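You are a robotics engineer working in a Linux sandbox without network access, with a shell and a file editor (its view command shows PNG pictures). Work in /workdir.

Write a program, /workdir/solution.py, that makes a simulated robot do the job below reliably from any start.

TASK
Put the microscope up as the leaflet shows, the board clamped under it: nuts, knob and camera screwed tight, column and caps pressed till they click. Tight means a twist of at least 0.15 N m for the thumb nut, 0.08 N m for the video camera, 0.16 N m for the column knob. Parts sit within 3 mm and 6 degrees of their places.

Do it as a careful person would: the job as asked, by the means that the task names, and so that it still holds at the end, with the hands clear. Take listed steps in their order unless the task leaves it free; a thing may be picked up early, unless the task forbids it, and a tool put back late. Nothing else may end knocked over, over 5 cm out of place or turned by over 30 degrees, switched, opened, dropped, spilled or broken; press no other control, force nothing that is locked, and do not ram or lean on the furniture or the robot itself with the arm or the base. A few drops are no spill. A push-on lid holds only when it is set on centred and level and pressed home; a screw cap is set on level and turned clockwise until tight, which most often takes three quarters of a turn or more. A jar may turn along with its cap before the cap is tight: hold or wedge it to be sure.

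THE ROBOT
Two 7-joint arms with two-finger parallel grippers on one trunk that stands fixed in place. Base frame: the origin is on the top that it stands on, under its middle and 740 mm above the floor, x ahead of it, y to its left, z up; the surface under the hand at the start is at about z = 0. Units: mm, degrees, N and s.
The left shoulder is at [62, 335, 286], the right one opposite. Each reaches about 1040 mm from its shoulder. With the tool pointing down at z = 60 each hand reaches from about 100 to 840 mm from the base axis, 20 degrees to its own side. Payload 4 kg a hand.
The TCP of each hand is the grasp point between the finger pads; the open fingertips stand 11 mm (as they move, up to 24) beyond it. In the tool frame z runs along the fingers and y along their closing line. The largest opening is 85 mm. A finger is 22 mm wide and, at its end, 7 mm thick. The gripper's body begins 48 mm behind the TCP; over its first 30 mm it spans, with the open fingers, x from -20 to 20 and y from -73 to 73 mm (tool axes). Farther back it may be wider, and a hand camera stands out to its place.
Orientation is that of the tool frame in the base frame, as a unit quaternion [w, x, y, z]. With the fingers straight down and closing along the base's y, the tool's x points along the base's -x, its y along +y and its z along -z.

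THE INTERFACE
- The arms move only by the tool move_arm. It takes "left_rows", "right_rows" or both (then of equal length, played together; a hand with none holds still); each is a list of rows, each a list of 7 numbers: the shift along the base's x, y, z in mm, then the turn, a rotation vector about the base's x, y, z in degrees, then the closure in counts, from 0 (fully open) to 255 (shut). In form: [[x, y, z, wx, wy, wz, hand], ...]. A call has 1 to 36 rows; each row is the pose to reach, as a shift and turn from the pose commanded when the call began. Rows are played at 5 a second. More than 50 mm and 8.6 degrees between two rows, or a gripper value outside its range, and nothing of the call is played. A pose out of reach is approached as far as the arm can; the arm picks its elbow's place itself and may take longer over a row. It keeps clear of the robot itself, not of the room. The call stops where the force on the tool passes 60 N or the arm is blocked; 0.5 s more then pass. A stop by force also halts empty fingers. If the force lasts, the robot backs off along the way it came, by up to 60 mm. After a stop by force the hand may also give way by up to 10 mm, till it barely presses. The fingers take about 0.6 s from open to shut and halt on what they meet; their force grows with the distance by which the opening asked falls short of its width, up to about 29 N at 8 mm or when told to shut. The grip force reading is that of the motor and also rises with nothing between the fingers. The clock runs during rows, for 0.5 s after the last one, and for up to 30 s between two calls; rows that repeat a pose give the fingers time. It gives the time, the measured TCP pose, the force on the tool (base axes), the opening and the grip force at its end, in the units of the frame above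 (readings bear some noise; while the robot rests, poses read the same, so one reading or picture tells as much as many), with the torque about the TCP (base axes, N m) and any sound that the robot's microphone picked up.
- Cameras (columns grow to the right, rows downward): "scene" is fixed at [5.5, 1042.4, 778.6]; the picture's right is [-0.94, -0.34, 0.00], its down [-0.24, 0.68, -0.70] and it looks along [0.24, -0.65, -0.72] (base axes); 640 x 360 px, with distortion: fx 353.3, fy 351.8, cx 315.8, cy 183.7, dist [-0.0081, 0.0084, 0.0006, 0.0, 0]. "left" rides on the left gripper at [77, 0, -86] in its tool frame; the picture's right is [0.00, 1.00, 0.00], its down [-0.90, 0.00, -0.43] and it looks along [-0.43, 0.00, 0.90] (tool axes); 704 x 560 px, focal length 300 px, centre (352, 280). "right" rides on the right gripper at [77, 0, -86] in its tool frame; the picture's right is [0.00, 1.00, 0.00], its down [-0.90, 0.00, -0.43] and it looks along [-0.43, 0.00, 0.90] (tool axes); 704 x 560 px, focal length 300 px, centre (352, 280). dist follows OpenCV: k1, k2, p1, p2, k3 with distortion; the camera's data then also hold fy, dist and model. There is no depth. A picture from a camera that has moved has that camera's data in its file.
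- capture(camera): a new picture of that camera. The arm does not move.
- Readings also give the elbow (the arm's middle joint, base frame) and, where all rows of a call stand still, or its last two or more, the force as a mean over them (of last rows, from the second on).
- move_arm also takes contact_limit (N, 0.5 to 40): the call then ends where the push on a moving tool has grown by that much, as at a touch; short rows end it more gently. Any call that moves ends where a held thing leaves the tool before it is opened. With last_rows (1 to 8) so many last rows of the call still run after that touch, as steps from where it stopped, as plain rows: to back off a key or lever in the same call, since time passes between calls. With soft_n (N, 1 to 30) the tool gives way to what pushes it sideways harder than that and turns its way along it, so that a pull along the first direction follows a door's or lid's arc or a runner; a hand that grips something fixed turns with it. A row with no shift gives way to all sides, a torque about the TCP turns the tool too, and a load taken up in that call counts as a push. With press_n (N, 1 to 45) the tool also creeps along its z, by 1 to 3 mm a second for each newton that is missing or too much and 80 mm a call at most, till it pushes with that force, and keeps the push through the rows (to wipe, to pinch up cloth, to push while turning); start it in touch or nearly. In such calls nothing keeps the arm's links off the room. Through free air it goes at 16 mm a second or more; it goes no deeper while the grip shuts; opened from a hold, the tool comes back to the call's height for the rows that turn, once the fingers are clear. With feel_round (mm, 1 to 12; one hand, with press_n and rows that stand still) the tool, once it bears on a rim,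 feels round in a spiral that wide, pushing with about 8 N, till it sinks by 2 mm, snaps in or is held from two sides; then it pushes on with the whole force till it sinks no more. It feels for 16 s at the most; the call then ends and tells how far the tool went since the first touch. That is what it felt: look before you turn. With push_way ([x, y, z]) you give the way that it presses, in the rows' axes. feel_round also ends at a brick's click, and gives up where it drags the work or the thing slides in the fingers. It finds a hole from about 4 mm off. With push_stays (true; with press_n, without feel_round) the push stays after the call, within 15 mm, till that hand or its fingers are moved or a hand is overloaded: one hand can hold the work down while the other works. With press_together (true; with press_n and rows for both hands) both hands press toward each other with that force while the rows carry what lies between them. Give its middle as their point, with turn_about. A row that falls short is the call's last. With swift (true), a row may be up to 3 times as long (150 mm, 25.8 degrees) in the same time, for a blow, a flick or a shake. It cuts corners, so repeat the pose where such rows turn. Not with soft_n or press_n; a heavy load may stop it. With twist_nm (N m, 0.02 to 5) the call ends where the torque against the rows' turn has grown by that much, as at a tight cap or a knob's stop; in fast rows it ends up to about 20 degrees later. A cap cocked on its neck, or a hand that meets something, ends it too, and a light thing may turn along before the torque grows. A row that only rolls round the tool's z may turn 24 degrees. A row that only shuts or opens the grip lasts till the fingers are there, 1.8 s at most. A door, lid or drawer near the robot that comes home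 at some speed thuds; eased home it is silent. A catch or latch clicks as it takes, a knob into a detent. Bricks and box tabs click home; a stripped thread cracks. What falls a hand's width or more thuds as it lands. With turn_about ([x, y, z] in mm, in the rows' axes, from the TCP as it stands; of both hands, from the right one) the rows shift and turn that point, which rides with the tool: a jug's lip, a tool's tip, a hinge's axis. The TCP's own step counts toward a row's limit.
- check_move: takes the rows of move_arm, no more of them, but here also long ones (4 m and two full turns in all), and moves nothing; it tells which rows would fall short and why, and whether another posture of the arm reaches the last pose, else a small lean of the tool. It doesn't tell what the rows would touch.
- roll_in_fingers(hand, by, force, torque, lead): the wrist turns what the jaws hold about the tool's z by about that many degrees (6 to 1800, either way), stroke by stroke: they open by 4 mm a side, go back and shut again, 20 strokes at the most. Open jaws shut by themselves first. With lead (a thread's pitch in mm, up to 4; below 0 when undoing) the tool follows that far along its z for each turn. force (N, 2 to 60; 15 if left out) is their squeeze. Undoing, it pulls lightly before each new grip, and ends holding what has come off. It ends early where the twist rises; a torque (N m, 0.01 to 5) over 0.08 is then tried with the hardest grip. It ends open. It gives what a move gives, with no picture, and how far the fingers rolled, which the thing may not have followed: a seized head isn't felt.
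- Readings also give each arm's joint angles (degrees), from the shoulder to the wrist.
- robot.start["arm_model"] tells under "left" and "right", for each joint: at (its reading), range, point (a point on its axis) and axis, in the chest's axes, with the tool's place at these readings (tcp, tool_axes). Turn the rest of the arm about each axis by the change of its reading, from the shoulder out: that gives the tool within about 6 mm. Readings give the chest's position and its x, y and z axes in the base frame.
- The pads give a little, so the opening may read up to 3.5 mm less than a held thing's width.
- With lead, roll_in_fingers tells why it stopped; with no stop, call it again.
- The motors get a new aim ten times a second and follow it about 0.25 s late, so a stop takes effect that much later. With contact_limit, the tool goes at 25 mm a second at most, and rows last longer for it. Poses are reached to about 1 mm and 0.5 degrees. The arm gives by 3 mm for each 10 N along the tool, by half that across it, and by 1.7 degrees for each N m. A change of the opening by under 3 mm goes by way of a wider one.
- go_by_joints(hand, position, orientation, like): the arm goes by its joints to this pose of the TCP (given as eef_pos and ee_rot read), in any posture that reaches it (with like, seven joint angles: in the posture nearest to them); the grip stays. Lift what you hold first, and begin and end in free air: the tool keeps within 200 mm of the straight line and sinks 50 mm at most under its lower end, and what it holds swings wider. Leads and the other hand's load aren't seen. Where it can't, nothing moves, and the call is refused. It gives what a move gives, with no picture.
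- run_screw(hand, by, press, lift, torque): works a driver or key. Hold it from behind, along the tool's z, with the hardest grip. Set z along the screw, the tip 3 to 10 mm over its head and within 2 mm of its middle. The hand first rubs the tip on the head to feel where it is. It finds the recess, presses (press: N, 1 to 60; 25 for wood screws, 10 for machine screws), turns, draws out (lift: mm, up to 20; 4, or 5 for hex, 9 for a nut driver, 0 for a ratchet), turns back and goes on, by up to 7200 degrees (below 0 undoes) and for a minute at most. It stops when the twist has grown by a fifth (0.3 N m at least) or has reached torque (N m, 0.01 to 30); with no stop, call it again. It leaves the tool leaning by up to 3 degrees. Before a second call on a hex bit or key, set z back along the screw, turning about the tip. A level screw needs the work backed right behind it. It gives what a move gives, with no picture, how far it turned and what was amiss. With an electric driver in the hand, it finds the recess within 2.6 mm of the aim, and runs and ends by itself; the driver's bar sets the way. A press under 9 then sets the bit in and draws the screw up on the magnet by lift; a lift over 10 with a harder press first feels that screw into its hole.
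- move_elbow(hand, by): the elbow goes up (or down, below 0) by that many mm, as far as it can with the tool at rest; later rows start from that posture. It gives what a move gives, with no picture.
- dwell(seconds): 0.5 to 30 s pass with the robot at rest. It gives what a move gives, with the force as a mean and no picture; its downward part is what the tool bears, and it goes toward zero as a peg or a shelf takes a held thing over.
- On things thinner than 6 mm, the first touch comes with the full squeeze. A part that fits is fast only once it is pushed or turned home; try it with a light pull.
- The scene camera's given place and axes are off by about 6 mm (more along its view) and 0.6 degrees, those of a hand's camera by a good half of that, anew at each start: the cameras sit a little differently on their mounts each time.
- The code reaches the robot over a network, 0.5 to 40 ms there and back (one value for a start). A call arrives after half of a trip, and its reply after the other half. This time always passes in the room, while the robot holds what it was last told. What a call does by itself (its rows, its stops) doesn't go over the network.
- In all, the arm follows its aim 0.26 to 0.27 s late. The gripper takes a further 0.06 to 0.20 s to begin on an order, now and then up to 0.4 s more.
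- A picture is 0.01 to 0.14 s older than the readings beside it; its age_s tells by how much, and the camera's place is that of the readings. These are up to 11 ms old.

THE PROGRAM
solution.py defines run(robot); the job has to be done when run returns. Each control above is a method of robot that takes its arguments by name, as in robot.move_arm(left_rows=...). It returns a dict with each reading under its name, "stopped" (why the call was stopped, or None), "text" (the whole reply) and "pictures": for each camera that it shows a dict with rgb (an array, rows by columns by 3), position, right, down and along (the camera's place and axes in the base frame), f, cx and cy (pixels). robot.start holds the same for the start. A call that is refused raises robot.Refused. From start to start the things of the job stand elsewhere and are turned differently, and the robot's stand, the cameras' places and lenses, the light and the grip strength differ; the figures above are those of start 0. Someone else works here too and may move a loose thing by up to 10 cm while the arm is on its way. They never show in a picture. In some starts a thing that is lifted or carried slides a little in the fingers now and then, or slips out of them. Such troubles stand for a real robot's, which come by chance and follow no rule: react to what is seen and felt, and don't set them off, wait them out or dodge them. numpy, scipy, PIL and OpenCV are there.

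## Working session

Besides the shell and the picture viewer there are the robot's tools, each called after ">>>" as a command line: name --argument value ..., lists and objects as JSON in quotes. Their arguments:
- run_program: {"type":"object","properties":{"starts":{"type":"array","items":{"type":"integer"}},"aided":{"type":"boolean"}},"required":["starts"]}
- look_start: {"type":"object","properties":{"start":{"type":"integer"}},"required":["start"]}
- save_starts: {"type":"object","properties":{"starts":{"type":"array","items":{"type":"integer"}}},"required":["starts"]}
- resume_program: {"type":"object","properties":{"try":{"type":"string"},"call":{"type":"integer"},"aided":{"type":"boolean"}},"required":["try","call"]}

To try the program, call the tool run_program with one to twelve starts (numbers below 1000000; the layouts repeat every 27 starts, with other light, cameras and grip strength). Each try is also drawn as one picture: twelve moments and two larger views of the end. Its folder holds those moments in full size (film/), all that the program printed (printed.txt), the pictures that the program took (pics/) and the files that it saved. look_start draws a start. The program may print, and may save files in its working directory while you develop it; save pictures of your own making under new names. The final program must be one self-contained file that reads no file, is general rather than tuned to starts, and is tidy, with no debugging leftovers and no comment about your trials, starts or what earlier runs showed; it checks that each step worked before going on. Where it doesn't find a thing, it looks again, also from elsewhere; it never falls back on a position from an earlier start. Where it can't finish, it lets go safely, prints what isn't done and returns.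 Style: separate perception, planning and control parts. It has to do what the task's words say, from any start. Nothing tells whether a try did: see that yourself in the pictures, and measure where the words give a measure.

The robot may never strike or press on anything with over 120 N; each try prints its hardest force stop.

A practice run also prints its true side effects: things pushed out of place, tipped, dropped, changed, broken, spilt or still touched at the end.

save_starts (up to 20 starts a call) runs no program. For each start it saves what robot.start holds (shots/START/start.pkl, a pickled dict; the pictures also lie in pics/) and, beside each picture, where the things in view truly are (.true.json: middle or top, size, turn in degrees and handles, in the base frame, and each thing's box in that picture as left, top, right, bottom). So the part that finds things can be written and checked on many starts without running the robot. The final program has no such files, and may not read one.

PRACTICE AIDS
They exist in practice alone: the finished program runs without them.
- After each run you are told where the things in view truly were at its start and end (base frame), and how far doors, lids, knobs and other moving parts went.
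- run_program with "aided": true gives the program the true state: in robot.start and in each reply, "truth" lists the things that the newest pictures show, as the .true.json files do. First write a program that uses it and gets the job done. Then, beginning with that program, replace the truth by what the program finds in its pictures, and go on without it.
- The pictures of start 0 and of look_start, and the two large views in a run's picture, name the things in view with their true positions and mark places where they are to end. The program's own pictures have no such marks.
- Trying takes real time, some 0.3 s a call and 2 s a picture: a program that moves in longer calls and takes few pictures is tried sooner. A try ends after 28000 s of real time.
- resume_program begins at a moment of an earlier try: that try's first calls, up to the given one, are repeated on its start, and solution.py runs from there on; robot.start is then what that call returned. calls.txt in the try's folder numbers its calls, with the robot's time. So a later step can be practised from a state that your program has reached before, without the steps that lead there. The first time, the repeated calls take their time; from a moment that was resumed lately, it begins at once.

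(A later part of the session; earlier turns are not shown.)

```bash
cd /workdir && cat src/35* && cat dev/lib.py dev/trace.py dev/ed.py; cat tr sm lg ctx mk
```

```text
STAND_OFF = 70.0            # from where the hand looks at a part before it takes it
HOVER = 42.0                # how far over its goal a part is held while the hand looks at both
LEAST_ROOM = 1.2
STEEPEST = 68.0
LONGEST_STROKE = 140
FAIR, DEAR = 6.5, 20.0      # costs of one transfer
REGRASP = 2.5               # the cost of setting a part down and taking it up again
TILTS = (np.arange(0, 360, 90)[:, None] + (0, 7, 15, 25, 35, 45, 55, 65, 75, 83)).ravel()


@dataclass(eq=False)
class Berth:
    """A place out of which a part is lifted straight up, or into which it is lowered."""
    kind: Kind
    place: np.ndarray       # in the host's frame, if there is a host
    host: Thing = None
    travel: float = 3.0     # the height over the place at which part and berth first meet
    step: Step = None       # the step that is done once the part is here

    @property
    def pose(self):
        return self.host.pose @ self.place if self.host else self.place

    @property
    def thread(self):
        return self.step.thread if self.step else None

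    @property
    def floor(self):
        """The height that the fingertips stay above."""
        if self.host:
            return self.pose[2, 3] + self.kind.finger_floor
        return max(carry(self.pose, self.kind.corners)[:, 2].min() + 0.4, 1.2)

    @property
    def lie(self):
        """The row that gives the height of the part's own points over that floor."""
        return tuple((self.pose[2] - (0, 0, 0, self.floor)).round(3))


@dataclass(eq=False)
class Grasp:
    tool: np.ndarray        # in the part's frame
    width: float
    cost: float = 0.0


@dataclass
class Stance:
    """How an arm stands while the part that it holds is in a berth."""
    likeness: np.ndarray    # the part's turn against the berth
    joints: np.ndarray
    opening: float          # of the fingers as they come or leave
    cost: float
    stroke: float = 0.0     # how far the hand can turn the part clockwise from here


@dataclass
class Transfer:
    part: Thing
    hand: str
    grasp: Grasp
    take: Stance
    source: Berth
    goal: Berth
    cost: float


def tool_places(grip, tool, ups):
    """Places for a tool that is turned in one way, with its pads on a grip and above the floors.

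    Each of the ups gives a point's height over one floor."""
    tip, poses = fingertip(grip.width), []
    axes = ups[:, :3] @ (grip.frame @ tool)[:3, :3]
    reach = grip.breadth / 2 - 9
    sideways = np.r_[0, -4, 4, between([-reach], [reach], 14)[:, 0] if reach > 8 else []]
    top = max(grip.high - 12, (grip.low + grip.high) / 2)
    heights = np.r_[np.arange(top, max(grip.low, top - 60), -18), top + 4, top + 8, top + 11]
    for margin, x, z in itertools.product((0.0, 4.4), sideways, heights):
        pose = grip.frame @ shift(x, 0, z) @ tool @ shift(z=10 - tip)
        for up, slope, along in zip(ups, np.abs(axes), axes * (1, 0, 1)):
            lowest = up @ pose @ (0, 0, tip, 1) - slope[:2] @ (PAD_WIDTH / 2, grip.width / 2 + 10)
            pose, margin = pose @ shift(*along * max(0.0, margin - lowest) / (along @ along)), 0.0
        if all(length(pose[:3, 3] - other[:3, 3]) > 1.5 for other in poses):
            poses.append(pose)
    return poses


def looseness(kind, grip, tool, ups):
    """A cost for pads that cover little of a grip or are far from the centre of gravity."""
    tip = fingertip(grip.width)
    face = lattice(np.linspace(-0.5, 0.5, 41) * grip.breadth, [0],
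                   np.linspace(grip.low, grip.high, 31))
    on_pad = carry(inverse(tool) @ grip.frame, face)
    on_pad = on_pad[(np.abs(on_pad[:, 0]) < PAD_WIDTH / 2 - 1)
                    & (on_pad[:, 2] < tip - 0.5) & (on_pad[:, 2] > tip - PAD_LENGTH)]
    if len(on_pad) < 3 or tip - on_pad[:, 2].min() < 2.5:
        return np.inf
    middle, bite = on_pad.mean(0), tip - on_pad[:, 2].min()
    lever = length(np.cross(carry(tool, middle) - kind.centre, ups[:, :3])).max()
    return 8 / bite + 3 / length(on_pad.std(0)) + (middle[0] / 6) ** 2 + (lever / 40) ** 2


@lru_cache(maxsize=32)
def grasps_for(kind, *lies):
    """The ways to hold a part that suit each of its lies, the best first."""
    ups, grasps = np.array(lies), []
    for grip, tool in itertools.product(kind.grips, spin(TILTS, 1) @ DOWN):
        axes = ups[:, :3] @ (grip.frame @ tool)[:3, :3]
        tilts = angle_between(axes, -Z)
        if tilts.max() < STEEPEST and np.abs(axes[:, 1]).max() < 0.75:
            cost = grip.cost + np.sum((tilts / 45) ** 2 + tilts / 60)
            for pose in tool_places(grip, tool, ups):
                loose = looseness(kind, grip, pose, ups)
                grasps += [Grasp(pose @ flip, grip.width, cost + loose) for flip in spin((0, 180))]
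    return sorted(grasps, key=lambda grasp: grasp.cost)


@lru_cache(maxsize=4096)
def clears_its_part(kind, grasp):
    balls = hand_balls(round(grasp.width + 6))
    middles = carry(grasp.tool @ np.array([shift(z=-back) for back in (0, 10, 25)]), balls[:, :3])
    return (kind.skin_tree.query(middles, distance_upper_bound=62)[0] - balls[:, 3]).min() > 0.8


def awkwardness(joints):
    """A cost for postures near the joints' limits, with a straight wrist or across the trunk."""
    near_limits = np.sum(np.maximum(0, 1 - slack(joints) / 18) ** 2, -1)
    straight_wrist = np.maximum(0, 1 - np.abs(joints[..., 5]) / 30) ** 2
    across_trunk = np.maximum(0, joints[..., 0] - 82) / 5
    twisted = np.abs(joints[..., [4, 6]]).sum(-1) / 400
    cost = 2 * near_limits + 4 * straight_wrist + across_trunk + twisted
    return np.where((slack(joints).min(-1) > 1) & (np.abs(joints[..., 5]) > 10), cost, np.inf)


def tightness(room):
    """A cost for having little room."""
    return np.where(room > LEAST_ROOM, 4 * np.maximum(0.0, 1 - room / 14) ** 2, np.inf)


def within_reach(hand, berth):
    return length((berth.pose[:3, 3] - SHOULDER[hand])[:2]) < 960


def lean_from(one, other, kind):
    """How far a part has to be tipped to get from one lie into another."""
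    return angle_between((one @ kind.likenesses)[:, 2, :3], other[2, :3]).min()


def way_out(part, room):
    """How far a part has to rise to be clear of what it is threaded on or stuck in."""
    heights = part.heights_under(room.points([part]), 2.0) - part.points[:, 2].min()
    heights = np.r_[3.0, np.sort(heights[heights > 3]), np.inf]
    return heights[np.argmax(np.diff(heights) > 8)]


class Approach:
    """Finds how one hand can come at one berth."""

    def __init__(self, obstacles, berth, leeway=0.0):
        self.obstacles, self.hand, self.berth, self.leeway = obstacles, obstacles.hand, berth, leeway
        self.floor, self.stances = berth.floor, {}

    def room_at(self, tools, joints, opening):
        return self.obstacles.room_for_arm(joints, opening, NO_LOAD, tools, self.floor) + self.leeway

    def misgivings(self, tools):
        """A cost for each tool pose that is like one with which something went wrong."""
        return np.array([sum(REGRASP for other in self.obstacles.mishaps if max(gap(tool, other)) < 25)
                         for tool in tools])

    def stroke_from(self, tool, joints, opening):
        """How far the hand can swing clockwise round the berth's axis."""
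        angles, pose = np.arange(0, LONGEST_STROKE + 1, 10), self.berth.pose
        tools = pose @ spin(-angles) @ inverse(pose) @ tool
        track = posture(self.hand, tools, is_flipped(joints))
        fine = ((awkwardness(track) < 3.5)
                & (np.abs(np.diff(track, axis=0, prepend=track[:1])).max(1) < 25)
                & (self.room_at(tools, track, opening) > LEAST_ROOM))
        return angles[max(0, np.cumprod(fine).sum() - 1)]

    def stance(self, grasp, flipped):
        if (grasp, flipped) not in self.stances:
            self.stances[grasp, flipped] = self.best_stance(grasp, flipped)
        return self.stances[grasp, flipped]

    def best_stance(self, grasp, flipped):
        berth, best, least = self.berth, None, np.inf
        likenesses = berth.kind.likenesses if is_upright(berth.pose) else np.eye(4)[None]
        tools = berth.pose @ likenesses @ grasp.tool
        if np.isinf(awkwardness(posture(self.hand, tools, flipped))).all():
            return None
        costs = tightness(self.obstacles.room_for_hand(tools, grasp.width, floor=self.floor) + self.leeway)
        if np.isinf(costs).all():
            return None
        misgivings = self.misgivings(tools)
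        outward = [tools @ shift(z=-back) for back in (0, 8, 20, 40, STAND_OFF)]
        upward = [shift(z=rise) @ tools for rise in np.linspace(0, berth.travel + HOVER, 5)]
        tools = np.stack(outward + upward, 1)
        joints = posture(self.hand, tools, flipped)
        awkward = awkwardness(joints).max(-1) + misgivings
        for k in np.argsort(costs + awkward):
            if costs[k] + awkward[k] >= least:
                break
            way, track = tools[k], joints[k]
            shut = self.room_at(way[5:], track[5:], grasp.width).min()
            for spare, cost in ((8.0, 0.0), (5.0, 0.3), (3.0, 1.0)) if shut > LEAST_ROOM else ():
                opening = grasp.width + 2 * spare
                room = min(shut, self.room_at(way[:5], track[:5], opening).min())
                cost += awkward[k] + tightness(room)
                if cost < least:
                    stroke = (self.stroke_from(way[0], track[0], opening) if berth.thread
                              else LONGEST_STROKE)
                    cost += 2 * (LONGEST_STROKE / max(stroke, 1) - 1)
                    if stroke >= 40 and cost < least:
                        best = Stance(likenesses[k], track[0], opening, cost, stroke)
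                        least = 0.8 * cost - 0.1
                if room == shut:
                    break
        return best


class Planner:
    """Plans the transfers of one part. The hands come with a cost for using each."""

    def __init__(self, room, hands, part):
        self.room, self.hands, self.part = room, hands, part
        self.source = Berth(part.kind, part.pose, travel=way_out(part, room))
        obstacles = cache(lambda hand: Obstacles(room, hand, without=[part]))
        self.approach = cache(lambda hand, berth: Approach(obstacles(hand), berth))

    def transfer(self, source, goal, budget):
        """The best way from one berth to another in a single grasp, if any is cheap enough."""
        kind, best = self.part.kind, None
        hands = [hand for hand in self.hands if within_reach(hand, source) and within_reach(hand, goal)]
        grasps = grasps_for(kind, source.lie, goal.lie)
        for grasp, hand, flipped in itertools.product(grasps, hands, (False, True)):
            cost = self.hands[hand] + grasp.cost + 1.2 * flipped
            ends = self.approach(hand, source), self.approach(hand, goal)
            for end in sorted(ends, key=lambda approach: -len(approach.stances)):
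                stance = cost < budget and clears_its_part(kind, grasp) and end.stance(grasp, flipped)
                cost += stance.cost if stance else np.inf
            if cost < budget:
                best = Transfer(self.part, hand, grasp, ends[0].stance(grasp, flipped), source, goal, cost)
                budget = 0.9 * cost - 0.1
        return best

    def first_of(self, count, source, goal, budget):
        """The first of so many transfers from one berth to another, with the cost of them all."""
        if count == 1:
            return self.transfer(source, goal, min(budget, DEAR))
        best = None
        for stopover in self.stopovers if self.transfer(goal, goal, DEAR) else ():
            first = self.transfer(source, stopover, min(budget - 2 * REGRASP, DEAR))
            onward = first and self.first_of(count - 1, stopover, goal, budget - first.cost - REGRASP)
            if onward:
                best = replace(first, cost=first.cost + REGRASP + onward.cost)
                budget = 0.9 * best.cost
                if best.cost < FAIR * count:
                    break
        return best

    def free_spots(self, count):
        """Places on the table with much room round them, where both hands reach if that can be."""
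        spots = lattice(np.arange(120, 620, 20.0), np.arange(-700, 900, 20.0), [0.0])
        space = cKDTree(self.room.points([self.part])[:, :2]).query(spots[:, :2])[0]
        space = np.minimum(space, self.room.table.depth_of(spots)) - self.part.kind.radius
        merit = np.minimum(space, 60.0)
        for shoulder in SHOULDER.values():
            merit -= 0.2 * np.maximum(0, np.abs(length(spots[:, :2] - shoulder[:2]) - 480) - 190)
        chosen = []
        for spot in spots[space > 8][np.argsort(-merit[space > 8])]:
            if len(chosen) < count and all(length(spot - other) > 120 for other in chosen):
                chosen.append(spot)
        return chosen

    @cached_property
    def stopovers(self):
        """Berths in which the part can be left, to be taken up anew."""
        room, kind, lie, berths = self.room, self.part.kind, self.part.pose, []
        for host in room.things if kind is LAMP else ():
            for place, yaw in itertools.product(LAMP_SOCKETS.get(host.kind, ()), (0, 180, 90, 270)):
                berth = Berth(kind, shift(*place) @ spin(yaw), host, 16.5)
                others = cKDTree(room.points([self.part, host]))
                if others.query(Thing(kind, berth.pose).points)[0].min() > 6:
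                    berths.append(berth)
        usual = kind.usual_rests[0]
        rests = sorted(kind.rests, key=lambda rest: lean_from(rest, lie, kind) if kind.found_lying
                       else lean_from(rest, usual, kind) + lean_from(rest, lie, kind) / 2)
        for rest, spot in itertools.product(rests[:1 if kind.found_lying or lie[2, 2] > 0.9 else 2],
                                            self.free_spots(3)):
            rest = min(rest @ kind.likenesses, key=lambda alike: angle_between(alike[2, :3], lie[2, :3]))
            rest = shift(*-carry(rest, kind.centre)[:2]) @ rest
            yaws = np.arange(0, 360 / (kind.symmetry if is_upright(rest) else 1), 60)
            berths += [Berth(kind, shift(*spot) @ yaw @ rest) for yaw in spin(yaws)]
        return berths


def plan_transfer(room, hands, parts, goal):
    """Which of the parts to take and where to bring it: to the goal, or else to a stopover."""
    planners, best = [Planner(room, hands, part) for part in parts], None
    for count in (1, 2, 3):
        for planner in planners:
            if count == 1 or not best or best.cost > FAIR * count:
                best = planner.first_of(count, planner.source, goal, best.cost if best else np.inf) or best
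        if best and best.cost < FAIR * (count + 1):
            break
    return best
import glob,pickle,time,sys,os,json
for _f in sorted(glob.glob('/workdir/src/[0-9]*.py')): exec(compile(open(_f).read(),_f,'exec'))
np.set_printoptions(precision=2,suppress=True,linewidth=170)
def tile(ims,cols):
    H=max(i.shape[0] for i in ims);W=max(i.shape[1] for i in ims)
    ims=[np.pad(i,((0,H-i.shape[0]),(0,W-i.shape[1]),(0,0))) for i in ims]
    while len(ims)%cols: ims.append(ims[0]*0)
    return np.vstack([np.hstack(ims[i:i+cols]) for i in range(0,len(ims),cols)])
class FakeArm:
    def __init__(s,h,t): s.hand=h;s.joints,s.pose,s.opening=t
def recfile(s): return sorted(glob.glob(f'/workdir/runs/*_start{s}/rec.pkl'))[-1]
def load_rec(s,tags=('start','survey','end')):
    cams={n:Camera() for n in('scene',*HANDS)};views=[]
    for n,p,tag,st in pickle.load(open(recfile(s),'rb')):
        if tag not in tags: continue
        p=dict(p,rgb=cv2.imdecode(p['rgb'],1));arms={h:FakeArm(h,t) for h,t in st.items()}
        v=view_without_robot(p,cams[n],arms.values(),arms.get(n));v.name=n;v.tag=tag
        if cams[n].table_colour is None: cams[n].table_colour=table_colour_in([v])
        v.find_table();views.append(v)
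    return views,cams
def masked(v,f=.4):
    im=v.rgb[:,:,::-1].copy();im[v.table,1]=200;im[v.free==0]//=2
    return cv2.resize(im,None,fx=f,fy=f,interpolation=cv2.INTER_AREA)
def save(im,n='a'): cv2.imwrite(f'/workdir/view/{n}.png',im)
KN={'microscope foot':FOOT,'small screen':FULL_RACK,**{k.name:k for k in LAID_OUT}}
def true_things(s):
    out={}
    for f in glob.glob(f'/workdir/shots/{s%27}/pics/*.true.json'):
        d=json.load(open(f))
        for t in (d['things'] if 'things' in d else d['truth']):
            if t['name'] in KN: out[t['name'],tuple(t['centre'])]=t
    return [truth_thing(t) for t in out.values()]
def truth_thing(t):
    k=KN[t['name']];c=(SCREEN if k is FULL_RACK else k).corners;m=(c.min(0)+c.max(0))/2
    return Thing(k,shift(*t['centre'][:2],k.found_at)@spin(t['yaw'])@shift(-m[0],-m[1]))
def draw(v,things,im=None,col=(0,255,0)):
    im=v.rgb[:,:,::-1].copy() if im is None else im
    for t in things:
        for q in v.project(outline([t],v,(),2)[0]): im[int(q[1]+.5),int(q[0]+.5)]=col
    return im
def crop(v,t,size=200,things=None,label='',r=None):
    c=v.project(t.centre);r=r or max(20,1.5*t.kind.radius*300/max(50,carry(inverse(v.pose),t.centre)[2]));k=size/2/r
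    M=np.array([[k,0,size/2-k*c[0]],[0,k,size/2-k*c[1]]]);im=cv2.warpAffine(v.rgb[:,:,::-1].copy(),M,(size,size),flags=cv2.INTER_CUBIC)
    im=(255*(im/255.)**.7).astype(np.uint8)
    for u in ([t] if things is None else things):
        for q in v.project(outline([u],v,(),(3+3*(size>=500))/k)[0])@M[:,:2].T+M[:,2]: cv2.circle(im,(int(q[0]+.5),int(q[1]+.5)),int(size>=500),(255,0,255),-1)
    cv2.putText(im,label,(2,12),0,.4,(0,255,255),1);return im
def load_found(s,views=True):
    T,E,tb,cl=pickle.load(open(f'/workdir/dev/found/{s}.pkl','rb'));table=Table.__new__(Table);vars(table).update(tb);V=None;table.clutter=cl
    if views:
        V,c=load_rec(s);V=[v for v in V if v.name!='scene']
        for h in HANDS: c[h].error=E[h];c[h].calibrated=True
        for v in V: v.apply_calibration()
    return [Thing(KN[n],p) for n,p in T],V,table
def plan_view(T,tb,cl,k=.3):
    im=np.zeros((int(1300*k),int(2400*k),3),np.uint8);f=lambda P:(np.clip((1000-P[:,0])*k,0,im.shape[0]-1).astype(int),np.clip((1300-P[:,1])*k,0,im.shape[1]-1).astype(int))
    im[f(cl)]=np.c_[cl[:,2]*0+90,np.clip(cl[:,2]*3,0,255),np.clip(cl[:,2]*3-255,0,255)];im=cv2.dilate(im,np.ones((3,3)))
    for t in T: im[f(t.points)]=255
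    c=np.array([[tb.low[0],tb.low[1]],[tb.low[0],tb.high[1]],[tb.high[0],tb.high[1]],[tb.high[0],tb.low[1]]])@tb.axes.T
    cv2.polylines(im,[np.array(f(c)[::-1]).T.astype(np.int32)],True,(0,0,255));return im
exec(open('/workdir/dev/trace.py').read().split('def _wrap')[0]);np.set_printoptions(precision=2)
class Run:
    def __init__(s,name): s.d=glob.glob(f'/workdir/runs/{name}')[0]+'/rec/';s.cache={}
    def load(s,f):
        u=_U(open(s.d+f+'.pkl','rb'));u.view=s.view;return u.load()
    def view(s,n,cam=None):
        name,p,st,c,truth=s.load(f'v{n}');arms={h:FakeArm(h,t) for h,t in st.items()}
        v=view_without_robot(dict(p,rgb=cv2.imdecode(p['rgb'],1)),cam[name] if cam else c,arms.values(),arms.get(name))
        if v.camera.table_colour is None: v.camera.table_colour=table_colour_in([v])
        v.find_table();v.truth=truth;v.name=name;v.number=n;v.arm=arms.get(name);return v
    def states(s): return sorted(int(f.split('state')[-1][:-4]) for f in glob.glob(s.d+'state*'))
    def state(s,k): r=s.load('state%d'%s.states()[k]);vars(r[0]).setdefault('mishaps',[]);return r
def rect(v,T,x0,x1,y0,y1,s,g=5):
    xs,ys=np.meshgrid(np.arange(x0,x1,1/s),np.arange(y1,y0,-1/s));u=v.project(carry(T,np.c_[xs.ravel(),ys.ravel(),0*xs.ravel()])).reshape(*xs.shape,2).astype(np.float32)
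    im=cv2.remap(v.rgb[:,:,::-1].copy(),u,None,cv2.INTER_CUBIC)
    for a in range(-(-x0//g)*g,x1,g):
        for b in range(-(-y0//g)*g,y1,g): cv2.circle(im,(int((a-x0)*s),int((y1-b)*s)),1 if a and b else 2,(0,255,0),-1)
        if a%(2*g)==0: cv2.putText(im,str(a),(int((a-x0)*s)-8,10),0,.35,(0,0,255))
    return im
def step_named(n): return [s for p in PHASES for s in p if s.name==n][0]
def numbers(R,n): return sorted(int(f.split('/'+n)[-1][:-4]) for f in glob.glob(R.d+n+'[0-9]*'))
def built(room,upto):
    A=Assembly([t for t in room.things if t.kind is FOOT][0])
    for st in [s for p in PHASES for s in p]:
        if st.name==upto: break
        t=[t for t in room.besides(*A.things) if t.kind is st.kind][0];t.pose=A.berth_for(st).pose@shift(z=-st.thread.run if st.thread else 0);A.parts[st]=t
    return A
def parts_of_mark(t,v,sc):
    P=Pattern(t,v.eye,150,sc);c=v.colours_at(v.project(carry(t.pose,P.spots)));ok=has_colour(c,P.bounds);m,s=P.match(t.pose,v,False)
    return 'mark %.2f share %.2f colours %.2f n %d'%(m,s,ok.mean(),len(ok)),{k:(int((P.bounds[:,0,0]==k).sum()),round(float(ok[P.bounds[:,0,0]==k].mean()),2),np.median(c[P.bounds[:,0,0]==k],0).round(2).tolist()) for k in set(P.bounds[:,0,0].tolist())}
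def case(r,f):
    a=Run(r).load(f)
    if f[0]=='a': return a[0],a[1],a[3]
    if f[0]=='s': a[0].pose=a[1];return a[0],a[2],a[3]
    return a[0],a[1],()


import pickle,sys,time,os,copyreg,traceback,io
np.set_printoptions(precision=1,suppress=True,linewidth=200)
_NAMED={**{k:v for k,v in list(globals().items()) if isinstance(v,Kind)},**{'S_'+s.name:s for p in PHASES for s in p},**{c.__name__:c for c in (Thing,Room,Table,Camera,Assembly,Berth,Grasp,Stance)}}
_IDS={id(v):k for k,v in _NAMED.items()}
class _P(pickle.Pickler):
    def persistent_id(s,o): return ('view',o.number) if isinstance(o,View) else _IDS.get(id(o))
class _U(pickle.Unpickler):
    def persistent_load(s,k): return s.view(k[1]) if isinstance(k,tuple) else _NAMED[k]
def _dump(o,f):
    with open(f,'wb') as h: _P(h).dump(o)
def _delta(a,b): d=inverse(a)@b;return np.r_[d[:3,3],turn_vector(d)]
def _wrap(owner,name,fn):
    get=owner.get if isinstance(owner,dict) else lambda n:getattr(owner,n)
    old=get(name);new=lambda *a,**k:fn(old,*a,**k)
    owner.__setitem__(name,new) if isinstance(owner,dict) else setattr(owner,name,new)
class _Robot:
    def __init__(s,r): s.r=r;s.start=r.start;s.Refused=r.Refused;s.n=0;s.t=0;s.truth=None
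    def __getattr__(s,name):
        def f(**k):
            try: o=getattr(s.r,name)(**k)
            except s.Refused as e: print('  REFUSED',name,np.array(k.get('like',0)),e);raise
            s.n+=1
            if o.get('truth') and name=='capture': s.truth=o['truth']
            if name!='capture':
                h=k.get('hand') or ('left' if 'left_rows' in k else 'right');s.t=o['time_s'];rows=k.get(h+'_rows')
                print('   #%d %.0f %s'%(s.n,s.t,h[0]),(str(len(rows))+'x'+str(np.array(rows[-1])).replace('  ',' ').replace('  ',' ')) if rows else 'J',' '.join('%s=%s'%(a[:5],b) for a,b in k.items() if np.isscalar(b) and a!='hand'),'->',np.array(o[h+'_eef_pos']),'F',np.array(o[h+'_force']),'Tz %.2f op %.1f g%.0f q3 %.0f'%(o[h+'_torque'][2],o[h+'_opening'],o[h+'_grip_force'],o[h+'_joint angles'][2]),('TOUCH' if 'as much as was asked' in (o.get('stopped') or '') else 'TWIST' if 'torque grew' in (o.get('stopped') or '') else (o.get('stopped') or '')[:150].split('hand): ')[-1][:60]),repr(o['heard']) if o.get('heard') else '')
            return o
        return f
def _install(R):
    os.makedirs('rec',exist_ok=True);G=globals();count=[0]
    def view_of(old,body,name,p):
        v=old(body,name,p);count[0]+=1;v.number=count[0]
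        q=dict(p,rgb=cv2.imencode('.png',np.asarray(p['rgb']))[1])
        _dump((name,q,{h:(a.joints,a.pose,a.opening) for h,a in body.arms.items()},body.cameras[name],R.truth),'rec/v%d.pkl'%v.number);return v
    _wrap(Body,'view_of',view_of)
    def saved(name,idx):
        def f(old,*a):
            _dump(a,'rec/%s%d.pkl'%(name,a[idx].number));t=a[0].foot if name=='measure' else a[0];p=a[1] if name=='sits' else t.pose;r=old(*a)
            print('  ',name,'v%d'%a[idx].number,t.kind.name,r,'marks',' '.join('%.2f'%m for m in marks),'delta',_delta(p,t.pose));marks.clear();return r
        return f
    marks=[];tried=[]
    _wrap(G,'mark_in',lambda old,*a:(marks.append(old(*a)),marks[-1])[1])
    _wrap(G,'find_again',saved('again',1));_wrap(G,'find_held',saved('held',1));_wrap(G,'find_placed',saved('sits',2));_wrap(Assembly,'measure',saved('measure',1))
    def exact(old,A,b,v,s):
        r=old(A,b,v,s)
        if b.host and b.host is not A.foot: print('   exact',b.host.kind.name,_delta(b.pose,r))
        return r
    _wrap(Assembly,'exact',exact)
    def lower(old,arm,*a,**kw):
        k=arm.part.kind.name;r=old(arm,*a,**kw);print('   lowered',k,'to %.1f'%r,'side',(arm.pose-a[0])[:2,3]);return r
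    _wrap(G,'lower_into',lower)
    def plan(old,room,hands,parts,goal,*a):
        t=time.process_time();tr=old(room,hands,parts,goal,*a)
        if tr: print('  PLAN',goal.step.name,'' if tr.goal is goal else 'VIA '+str(tr.goal.pose[:3,3]),tr.hand,'cost %.1f w %.0f'%(tr.cost,tr.grasp.width),'z',(tr.grasp.tool[:3,2]*100).round(),'tip',carry(tr.grasp.tool,(0,0,fingertip(tr.grasp.width))),'from',tr.part.centre,'%.0fs'%(time.process_time()-t))
        return tr
    _wrap(G,'plan_transfer',plan)
    def advance(old,job,step):
        print('== %s call %d t %.0f cpu %.0f'%(step.name,R.n,R.t,time.process_time()))
        _dump((job.room,job.assembly,job.done,job.last_seen,job.body.cameras,{h:a.closure for h,a in job.body.arms.items()}),'rec/state%d.pkl'%R.n)
        tried.append(step)
        if step.name==STOP_AT or R.t>TMAX or time.process_time()>600 or tried.count(step)>7: raise SystemExit
        return old(job,step)
    _wrap(Job,'advance',advance)
    def fallen(old,kind,views,*a):
        _dump((kind,views)+a,'rec/fallen%d.pkl'%views[-1].number);t=time.process_time();r=old(kind,views,*a);print('   fallen v%d x%d'%(views[-1].number,len(views)),*['%.2f %s %s;'%(m,t.centre.round(),(10*t.pose[2,:3]).round()) for t,m in r[:2]],'%.0fs'%(time.process_time()-t));marks.clear();return r
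    _wrap(G,'find_fallen',fallen)
    if DROP:
        rng=np.random.default_rng(int(abs(R.start['left_eef_pos'][0])*10));dropped=set()
        def drop(arm):
            if arm.part and arm.part.kind not in dropped and rng.random()<DROP:
                dropped.add(arm.part.kind);print('  DROP',arm.part.kind.name,arm.part.centre)
                R.move_arm(**{arm.hand+'_rows':[[0]*6+[int(max(0,3*(85-arm.opening-10)))]]});arm.play([arm.pose]);arm.play([arm.pose]*2)
        _wrap(Arm,'follow',lambda old,arm,route:all(old(arm,[j]) and not drop(arm) for j in route))
    def seek(old,s,kind,near,*a):
        r=old(s,kind,near,*a);print('  SEEK',kind.name,near,'v%d'%count[0],r and (r.centre,r.pose[2,:3]));return r
    _wrap(Scout,'seek',seek)
    if RESUME:
        def begin(old,job):
            room,job.assembly,job.done,job.last_seen,job.body.cameras,cl=_U(open(RESUME,'rb')).load();vars(job.room).update(vars(room))
            for t in job.room.things:
                if t.kind.reversible and t.pose[2,2]<-.9: t.pose=t.pose@shift(z=24)@spin(180,0)
            for h in cl: job.body.arms[h].closure=cl[h]
        _wrap(Job,'begin',begin)
_run=run
def run(robot):
    out=sys.stdout;sys.stdout=open('log.txt','w',buffering=1);R=_Robot(robot);_install(R)
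    try: _run(R)
    except SystemExit: pass
    except Exception: traceback.print_exc(file=sys.stdout)
    print('END t %.0f cpu %.0f mb %d'%(R.t,time.process_time(),__import__('resource').getrusage(0).ru_maxrss/1024));sys.stdout=out;print(*[l[:40].strip() for l in open('log.txt').readlines()[-2:]])
def sub(p,old,new):
    import glob
    p=glob.glob('/workdir/src/'+p+'*')[0] if p[0].isdigit() else '/workdir/'+p
    s=open(p).read()
    if isinstance(old,tuple):
        i=s.index(old[0]);j=s.index(old[1],i) if old[1] else len(s);s=s[:i]+new+s[j:]
    else:
        assert s.count(old)==1,(s.count(old),old);s=s.replace(old,new)
    open(p,'w').write(s)
#!/bin/bash
# troubles of a batch
for d in /workdir/runs/$1_start${2:-*}; do echo "${d##*_}: $(grep -v -E "^ |^==|: done|^Not done|^END|^The micro" $d/log.txt | uniq -c | sed 's/^ *1 //; s/^ *//' | cut -c1-90 | tr '\n' '|')"; done
#!/bin/bash
# sm run [from-step-regex]
grep -v "^   #" /workdir/runs/$1*/log.txt | awk -v p="${2:-.}" '$0~p{f=1} f' | sed 's/  */ /g; s/\[ /[/g; s/ \]/]/g; s/\. / /g; s/\.\]/]/g; s/-0 /0 /g' | cut -c1-150
#!/bin/bash
# lg run from to
awk -v a=$2 -v b=$3 '/^   #/{n=substr($1,2)+0} n>=a&&n<=b' /workdir/runs/$1*/log.txt | sed 's/  */ /g; s/\[ /[/g; s/ \]/]/g; s/\. / /g; s/\.\]/]/g; s/-0 /0 /g' | cut -c1-${4:-190}
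#!/bin/bash
# ctx run regex before after [width]
grep -m${6:-1} -B$3 -A$4 "$2" /workdir/runs/$1/log.txt | sed 's/  */ /g; s/\[ /[/g; s/ \]/]/g; s/\. / /g; s/\.\]/]/g; s/-0 /0 /g' | cut -c1-${5:-150}
#!/bin/bash
# mk [resume state file] [stop at step]
cd /workdir; { cat src/[0-9]*.py; echo; echo "RESUME='${1:+/workdir/runs/}$1';STOP_AT='$2';DROP=${DROP:-0};TMAX=${TMAX:-2900}"; cat dev/trace.py; } > solution.py; python -c "import solution" && python -m pyflakes solution.py 2>/dev/null | grep -v "imported but"
true
```

```bash
cd /workdir && ./sm 034_start227 "== right side lamp" | head -70; ls runs/034_start227 runs/034_start227/film; cat src/30*
```

```text
== right side lamp call 967 t 1761 cpu 84
 PLAN right side lamp VIA [472.1 -239.2 4.6] left cost 19.4 w 12 z [0 -91 -42] tip [0 -2.3 29] from [406.2 -136.4 8.6] 45s
 again v83 side lamp True marks 0.51 0.02 0.54 delta [-0.3 0.8 -0.3 0.6 0.1 2.2]
 held v84 side lamp True marks 0.51 0.52 0.51 0.52 delta [0.1 -0.6 0.4 -1.2 -0.2 -0.3]
 exact rack [-0.1 1 0 -0.1 0 -0.3]
 lowered side lamp to 1.2 side [0.6 -0.3]
== right side lamp call 1000 t 1844 cpu 131
 PLAN right side lamp VIA [268.8 4.2 14] left cost 10.8 w 12 z [0 0 -100] tip [0 0 22.5] from [463 -238.2 43.9] 17s
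 sits v85 side lamp True marks 0.49 0.36 0.36 delta [0.5 0.2 0 1.7 -4.1 -2]
 again v85 side lamp True marks delta [0.5 0.2 0 1.7 -4.1 -2]
 held v86 side lamp True marks 0.35 0.35 0.29 0.35 delta [-1.4 0.1 1.1 0.2 2.6 0]
 measure v86 foot True marks 0.32 delta [0.6 1.1 0 0 0 -0.2]
 lowered side lamp to 4.4 side [-1.2 -0.9]
== right side lamp call 1035 t 1960 cpu 149
 PLAN right side lamp left cost 6.6 w 18 z [-11 28 -95] tip [-24.8 4.2 47.5] from [270.2 -5.4 53.3] 2s
 sits v87 side lamp True marks 0.36 0.34 0.34 delta [0 0 0 0.1 0.3 -0.3]
 again v87 side lamp True marks delta [0 0 0 0.1 0.3 -0.3]
 held v88 side lamp True marks 0.45 0.45 0.47 0.46 delta [-0.5 -1.4 0.8 -1 0.6 -0]
 measure v88 foot True marks 0.66 0.26 delta [-1.7 -1.2 0 0 0 -0.1]
 lowered side lamp to 1.8 side [-0.8 0.4]
 measure v89 foot True marks 0.61 0.15 delta [0.2 0.2 0 0 0 -0.1]
 sits v89 side lamp True marks 0.50 0.48 0.50 delta [0.4 0 0 -0.2 -3.1 0.3]
right side lamp: done
== left side lamp call 1065 t 2010 cpu 152
 PLAN left side lamp VIA [468 259.5 6.1] left cost 13.9 w 12 z [0 -100 -0] tip [0 -5.2 28.7] from [193.1 -224.2 7.8] 3s
 again v90 side lamp True marks 0.62 0.06 0.63 delta [-0.1 0.1 -0.3 0.4 0.4 0.1]
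 held v91 side lamp True marks 0.40 0.31 0.30 0.40 delta [-0.2 1 0.2 -0.5 0.4 0.1]
 lowered side lamp to 0.9 side [0.3 0.3]
== left side lamp call 1088 t 2056 cpu 156
 PLAN left side lamp left cost 9.1 w 12 z [0 -42 -91] tip [0 8.6 27.9] from [460 220 7.8] 1s
 again v92 side lamp True marks 0.61 0.04 0.61 delta [0.7 -0.3 0.9 -0.1 -0.4 -0.6]
 held v93 side lamp True marks 0.43 0.41 0.42 0.43 delta [0.2 -1.2 -0.9 -2 -0.4 -0.1]
 measure v93 foot True marks 0.40 delta [0.7 0.6 0 0 0 0.2]
 lowered side lamp to 0.7 side [0.2 -0.1]
 measure v94 foot True marks 0.37 delta [-0.2 0.1 0 0 0 -0]
 sits v94 side lamp True marks 0.55 0.55 0.56 delta [0.4 0.1 0 0.8 -3.1 2.2]
left side lamp: done
== screen call 1124 t 2120 cpu 158
 PLAN screen right cost 1.4 w 14 z [0 0 -100] tip [0 0 38] from [474.6 -409.2 61] 1s
 again v95 screen False marks 0.00 0.00 delta [0 0 0 0 0 -0]
screen: the part is no longer where it was seen
== screen call 1132 t 2141 cpu 159
 fallen v99 x4 0.19 [421 -56 42] [0 0 -10]; 0.14 [345 -172 217] [0 -1 10]; 8s
 fallen v103 x4 0.48 [402 75 7] [0 -10 -0]; 0.47 [404 79 7] [0 -10 0]; 37s
 SEEK screen [474.6 -409.2 61] v103 (array([402 , 75.1, 7.1]), array([0., -1., -0]))
screen: no hand can bring the part to its place
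== screen call 1152 t 2210 cpu 206
 fallen v107 x4 0.54 [402 75 7] [0 -10 -0]; 0.50 [405 79 7] [0 -10 0]; 17s
 fallen v111 x4 0.52 [402 76 7] [0 -10 -0]; 0.42 [402 76 5] [0 -10 -0]; 28s
 SEEK screen [402 75.1 7.1] v111 (array([402.1, 75.6, 7.1]), array([0., -1., -0]))
screen: no hand can bring the part to its place
Giving up: the screen couldn't be fitted.
Not done: screen.
END t 2359 cpu 253 mb 318
runs/034_start227:
calls.txt
film
film.png
log.txt
pics
printed.txt
rec
solution.py

runs/034_start227/film:
00_0s.png
01_55s.png
02_100s.png
03_221s.png
04_343s.png
05_536s.png
06_787s.png
07_971s.png
08_1198s.png
09_1556s.png
10_1919s.png
11_2359s.png


# ======================================================================================
# Planning
# ======================================================================================

ROOMY = 25.0                # more room than this is no better
SCANT = 2.0                 # the least room through which the arm is moved at speed
LOOKING_HEIGHT = 345.0
ABOVE_ALL = 295.0           # nothing on the table is taller
NO_LOAD = np.zeros((0, 4))
PARKED = np.array([[swing, 0.0, 0.0, 80.0, 0.0, 100.0, 0.0] for swing in (-110, -135, -160)])


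@dataclass
class Room:
    """What is known of the robot's surroundings."""
    table: Table
    things: list
    clutter: np.ndarray = field(default_factory=lambda: np.zeros((0, 3)))
    surveyed: bool = False
    mishaps: list = field(default_factory=list)     # tool poses that were aimed for in vain

    def besides(self, *things):
        return [thing for thing in self.things if thing not in things]

    def points(self, without=()):
        return np.concatenate([self.clutter] + [thing.points for thing in self.besides(*without)])


class Obstacles:
    """What one arm has to keep clear of.

    The pads are taken to stay above a floor, so that nothing lower is in their way."""

    def __init__(self, room, hand, other_joints=PARKED[0], without=()):
        self.hand, self.table, self.mishaps = hand, room.table, room.mishaps
        self.level = 0.0 if room.surveyed else ABOVE_ALL
        self.other = whole_arm_balls(OTHER[hand], other_joints)
        points = room.points(without)
        self.above = cache(lambda floor: cKDTree(points[points[:, 2] > floor - 0.2],
                                                 compact_nodes=False, balanced_tree=False))

    def room_for_balls(self, middles, radii, tree):
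        """The least room round the balls of each row."""
        room = np.minimum(self.table.room_to_walls(middles, radii), ROOMY)
        for group in (radii <= 12, radii > 12):
            if group.any():
                nearest = tree.query(middles[:, group], distance_upper_bound=radii[group].max() + ROOMY)[0]
                room[:, group] = np.minimum(room[:, group], nearest - radii[group])
        return room.min(1)

    def room_for_hand(self, tools, opening, load=NO_LOAD, floor=0.0):
        """The room round the hand. That round the pads counts more, as their place is surer."""
        balls = np.vstack([hand_balls(round(opening)), load])
        middles, radii = carry(tools, balls[:, :3]), balls[:, 3]
        pad = radii < PAD_THICKNESS * 0.7
        return np.min([3 * self.room_for_balls(middles[:, pad], radii[pad], self.above(round(floor, 1))) - 1.5,
                       self.room_for_balls(middles[:, ~pad], radii[~pad], self.above(0.0)),
                       (middles[:, ~pad, 2] - radii[~pad]).min(1) - self.level], 0)

    def room_for_arm(self, joints, opening, load=NO_LOAD, tools=None, floor=0.0):
        tools = chain(self.hand, joints)[2] if tools is None else tools
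        links = link_middles(self.hand, joints)[:, 3:]
        radii = np.full(links.shape[1], ARM_RADIUS)
        return np.min([self.room_for_hand(tools, opening, load, floor),
                       self.room_for_balls(links, radii, self.above(0.0)),
                       self.room_to_robot(tools, links)], 0)

    def room_to_robot(self, tools, links):
        """The room beyond the distance that the robot keeps from its other arm and its bases."""
        hand = carry(tools, [(0, 0, 0), (50, 0, -100), (30, 0, -200), (0, 0, -300)])
        bulk = np.concatenate([links, hand], 1)
        to_other = length(bulk[:, :, None] - self.other[:, :3]) - self.other[:, 3] - 65
        axis = carry(tools, [(0, 0, 0), (0, 0, -48), (0, 0, -100)])[:, :, None]
        off = np.maximum(axis - list(SHOULDER.values()), (-np.inf, -np.inf, 0))
        to_bases = length(off).min(2) - (84, 96, 106)
        return np.minimum(to_other.min((1, 2)), 3 * to_bases.min(1))


def raised(hand, joints, height):
    """The posture with the tool at least that high, drawn in as far as that needs."""
    _, wrist, tool = chain(hand, joints)
    rise = max(0.0, height - tool[2, 3])
    way = wrist + rise * Z - SHOULDER[hand]
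    reach = min(length(way[:2]), np.sqrt(max(720.0 ** 2 - way[2] ** 2, 1.0)))
    pull = unit(way[:2]) * reach - way[:2] if rise else (0, 0)
    return posture(hand, shift(*pull, rise) @ tool, is_flipped(joints)) if rise else joints


def tucked(start, end):
    """Two postures between which the hand swings high up and close to the arm's own axis."""
    roll = np.copysign(90.0, start[6] + end[6])
    return [np.array([joints[0], -22.0, 0.0, 92.0, 0.0, 104.0, roll]) for joints in (start, end)]


def folded(start, end, share):
    """A posture between two others in which a straight wrist doesn't reach far out."""
    swing = start[0] + share * (end[0] - start[0])
    return np.r_[swing, -25.0, 0.0, 130.0, (start + end)[4:] * (0.5, 0.0, 0.5)]


class Router:
    """Finds ways for an arm from one posture to another."""

    def __init__(self, obstacles, start, end, opening, load=NO_LOAD):
        self.obstacles, self.hand, self.opening, self.load = obstacles, obstacles.hand, opening, load
        self.start, self.end = start, end
        self.end_places, self.end_rooms = self.survey(np.array([start, end]))

    def survey(self, joints):
        """The tool's place and the room round the arm in each posture."""
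        tools = chain(self.hand, joints)[2]
        room = self.obstacles.room_for_arm(joints, self.opening, self.load, tools)
        return tools[:, :3, 3], np.minimum(room, tools[:, 2, 3] - 25 - self.obstacles.level)

    def tightest(self, stops):
        """The least room on a way, of the places that have less than is wanted there."""
        if slack(np.array(stops)).min() < min(0.0, slack(self.start).min(), slack(self.end).min()):
            return -np.inf
        places, room = self.survey(np.concatenate([between(a, b, 3.0) for a, b in zip(stops, stops[1:])]))
        wanted = self.end_rooms - 1.5 + 0.1 * length(places[:, None] - self.end_places)
        return room[room < wanted.min(1, initial=18.0)].min(initial=np.inf)

    def ways_out(self, joints):
        """The best few ways that lead aside from a posture and then up."""
        tool = chain(self.hand, joints)[2]
        asides = [shift(*reach * way[:2], 35) @ tool
                  for reach in (50, 120) for way in spin(np.arange(0, 360, 45))[:, 0]]
        asides = posture(self.hand, np.array(asides), is_flipped(joints))
        asides = [joints] + [aside for aside in asides if self.tightest([joints, aside]) > SCANT]
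        ways = [max(([aside, raised(self.hand, aside, height)] for aside in asides),
                    key=lambda way: self.tightest([joints, *way])) for height in (190, 310, 430)]
        return [way for way in ways if self.tightest([joints, *way]) > SCANT]

    def detours(self):
        """Series of postures that might lead from the start to the end, the low and plain ones first."""
        over = [[raised(self.hand, joints, height) for joints in (self.start, self.end)]
                for height in (130, 190, 250, 310, 370, 430)]
        if is_flipped(self.start) != is_flipped(self.end):
            for (up, down), share in itertools.product(over[2:], (0.5, 0.0, 1.0)):
                yield [up, folded(up, down, share), down]
        yield from [[], *over]
        yield from ([up, *tucked(up, down), down] for up, down in over[1::2])
        for up, down in itertools.product(self.ways_out(self.start), self.ways_out(self.end)):
            first, last = tucked(up[-1], down[-1])
            middles = [[], [first, last], [folded(up[-1], down[-1], 0.5)]]
            if is_flipped(self.start) != is_flipped(self.end):
                middles += [[first, last, folded(last, down[-1], 1.0)],
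                            [folded(up[-1], first, 0.0), first, last]]
            for middle in middles:
                yield up + middle + down[::-1]

    def route(self, skipped=0):
        """The postures of the first roomy way, or else of the least tight; None if there is none."""
        best_room, best = SCANT, None
        for detour in itertools.islice(self.detours(), skipped, None):
            stops = [self.start, *detour, self.end]
            if len(self.load) and len({is_flipped(joints) for joints in stops}) > 1:
                continue
            room = self.tightest(stops)
            if room > best_room:
                best_room, best = room, stops
            if room == np.inf:
                break
        return best and straightened(self.hand, best)


def straightened(hand, stops):
    """The stops after the first, with more wherever the tool would stray far from a line."""
    route = []
    for start, end in zip(stops, stops[1:]):
        if np.abs(end - start).max() > 0.05:
            track = chain(hand, np.linspace(start, end, 9))[2][:, :3, 3]
            strays = (length(track - np.linspace(track[0], track[-1], 9)).max() > 100
                      or np.abs(end - start).max() > 130 or track[:, 2].min() < track[[0, -1], 2].min() - 30)
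            route += straightened(hand, [start, (start + end) / 2, end]) if strays else [end]
    return route


def postures_round(hand, place, height):
    """For each of four sides, postures from which the camera sees a place; the best first."""
    outward = heading(place - SHOULDER[hand])
    return [posture(hand, np.array([
        shift(*place) @ spin(outward) @ spin(-lean, 1) @ spin(side + aside) @ DOWN
        @ shift(0.36 * above - 46, 0, -above)
        for above in (height, height + 90, height + 200) for lean in (0, 25, -20) for aside in (0, 25, -25)]))
        for side in (45, 135, 225, 315)]


def survey_postures(hand, offset):
    """Postures on two rings round an arm, from which its camera sees all within its reach."""
    stops = [(265, 0, swing) for swing in np.arange(-90, 91, 45) + 45 * offset]
    stops += [(535, 12, swing) for swing in np.arange(100, -81, -20) + 20 * offset]
    tools = np.array([shift(*SHOULDER[hand][:2]) @ spin(SIDE[hand] * swing)
                      @ shift(reach, 0, LOOKING_HEIGHT) @ spin(180 - tilt, 1) @ spin(180)
                      for reach, tilt, swing in stops])
    return posture(hand, tools)
```

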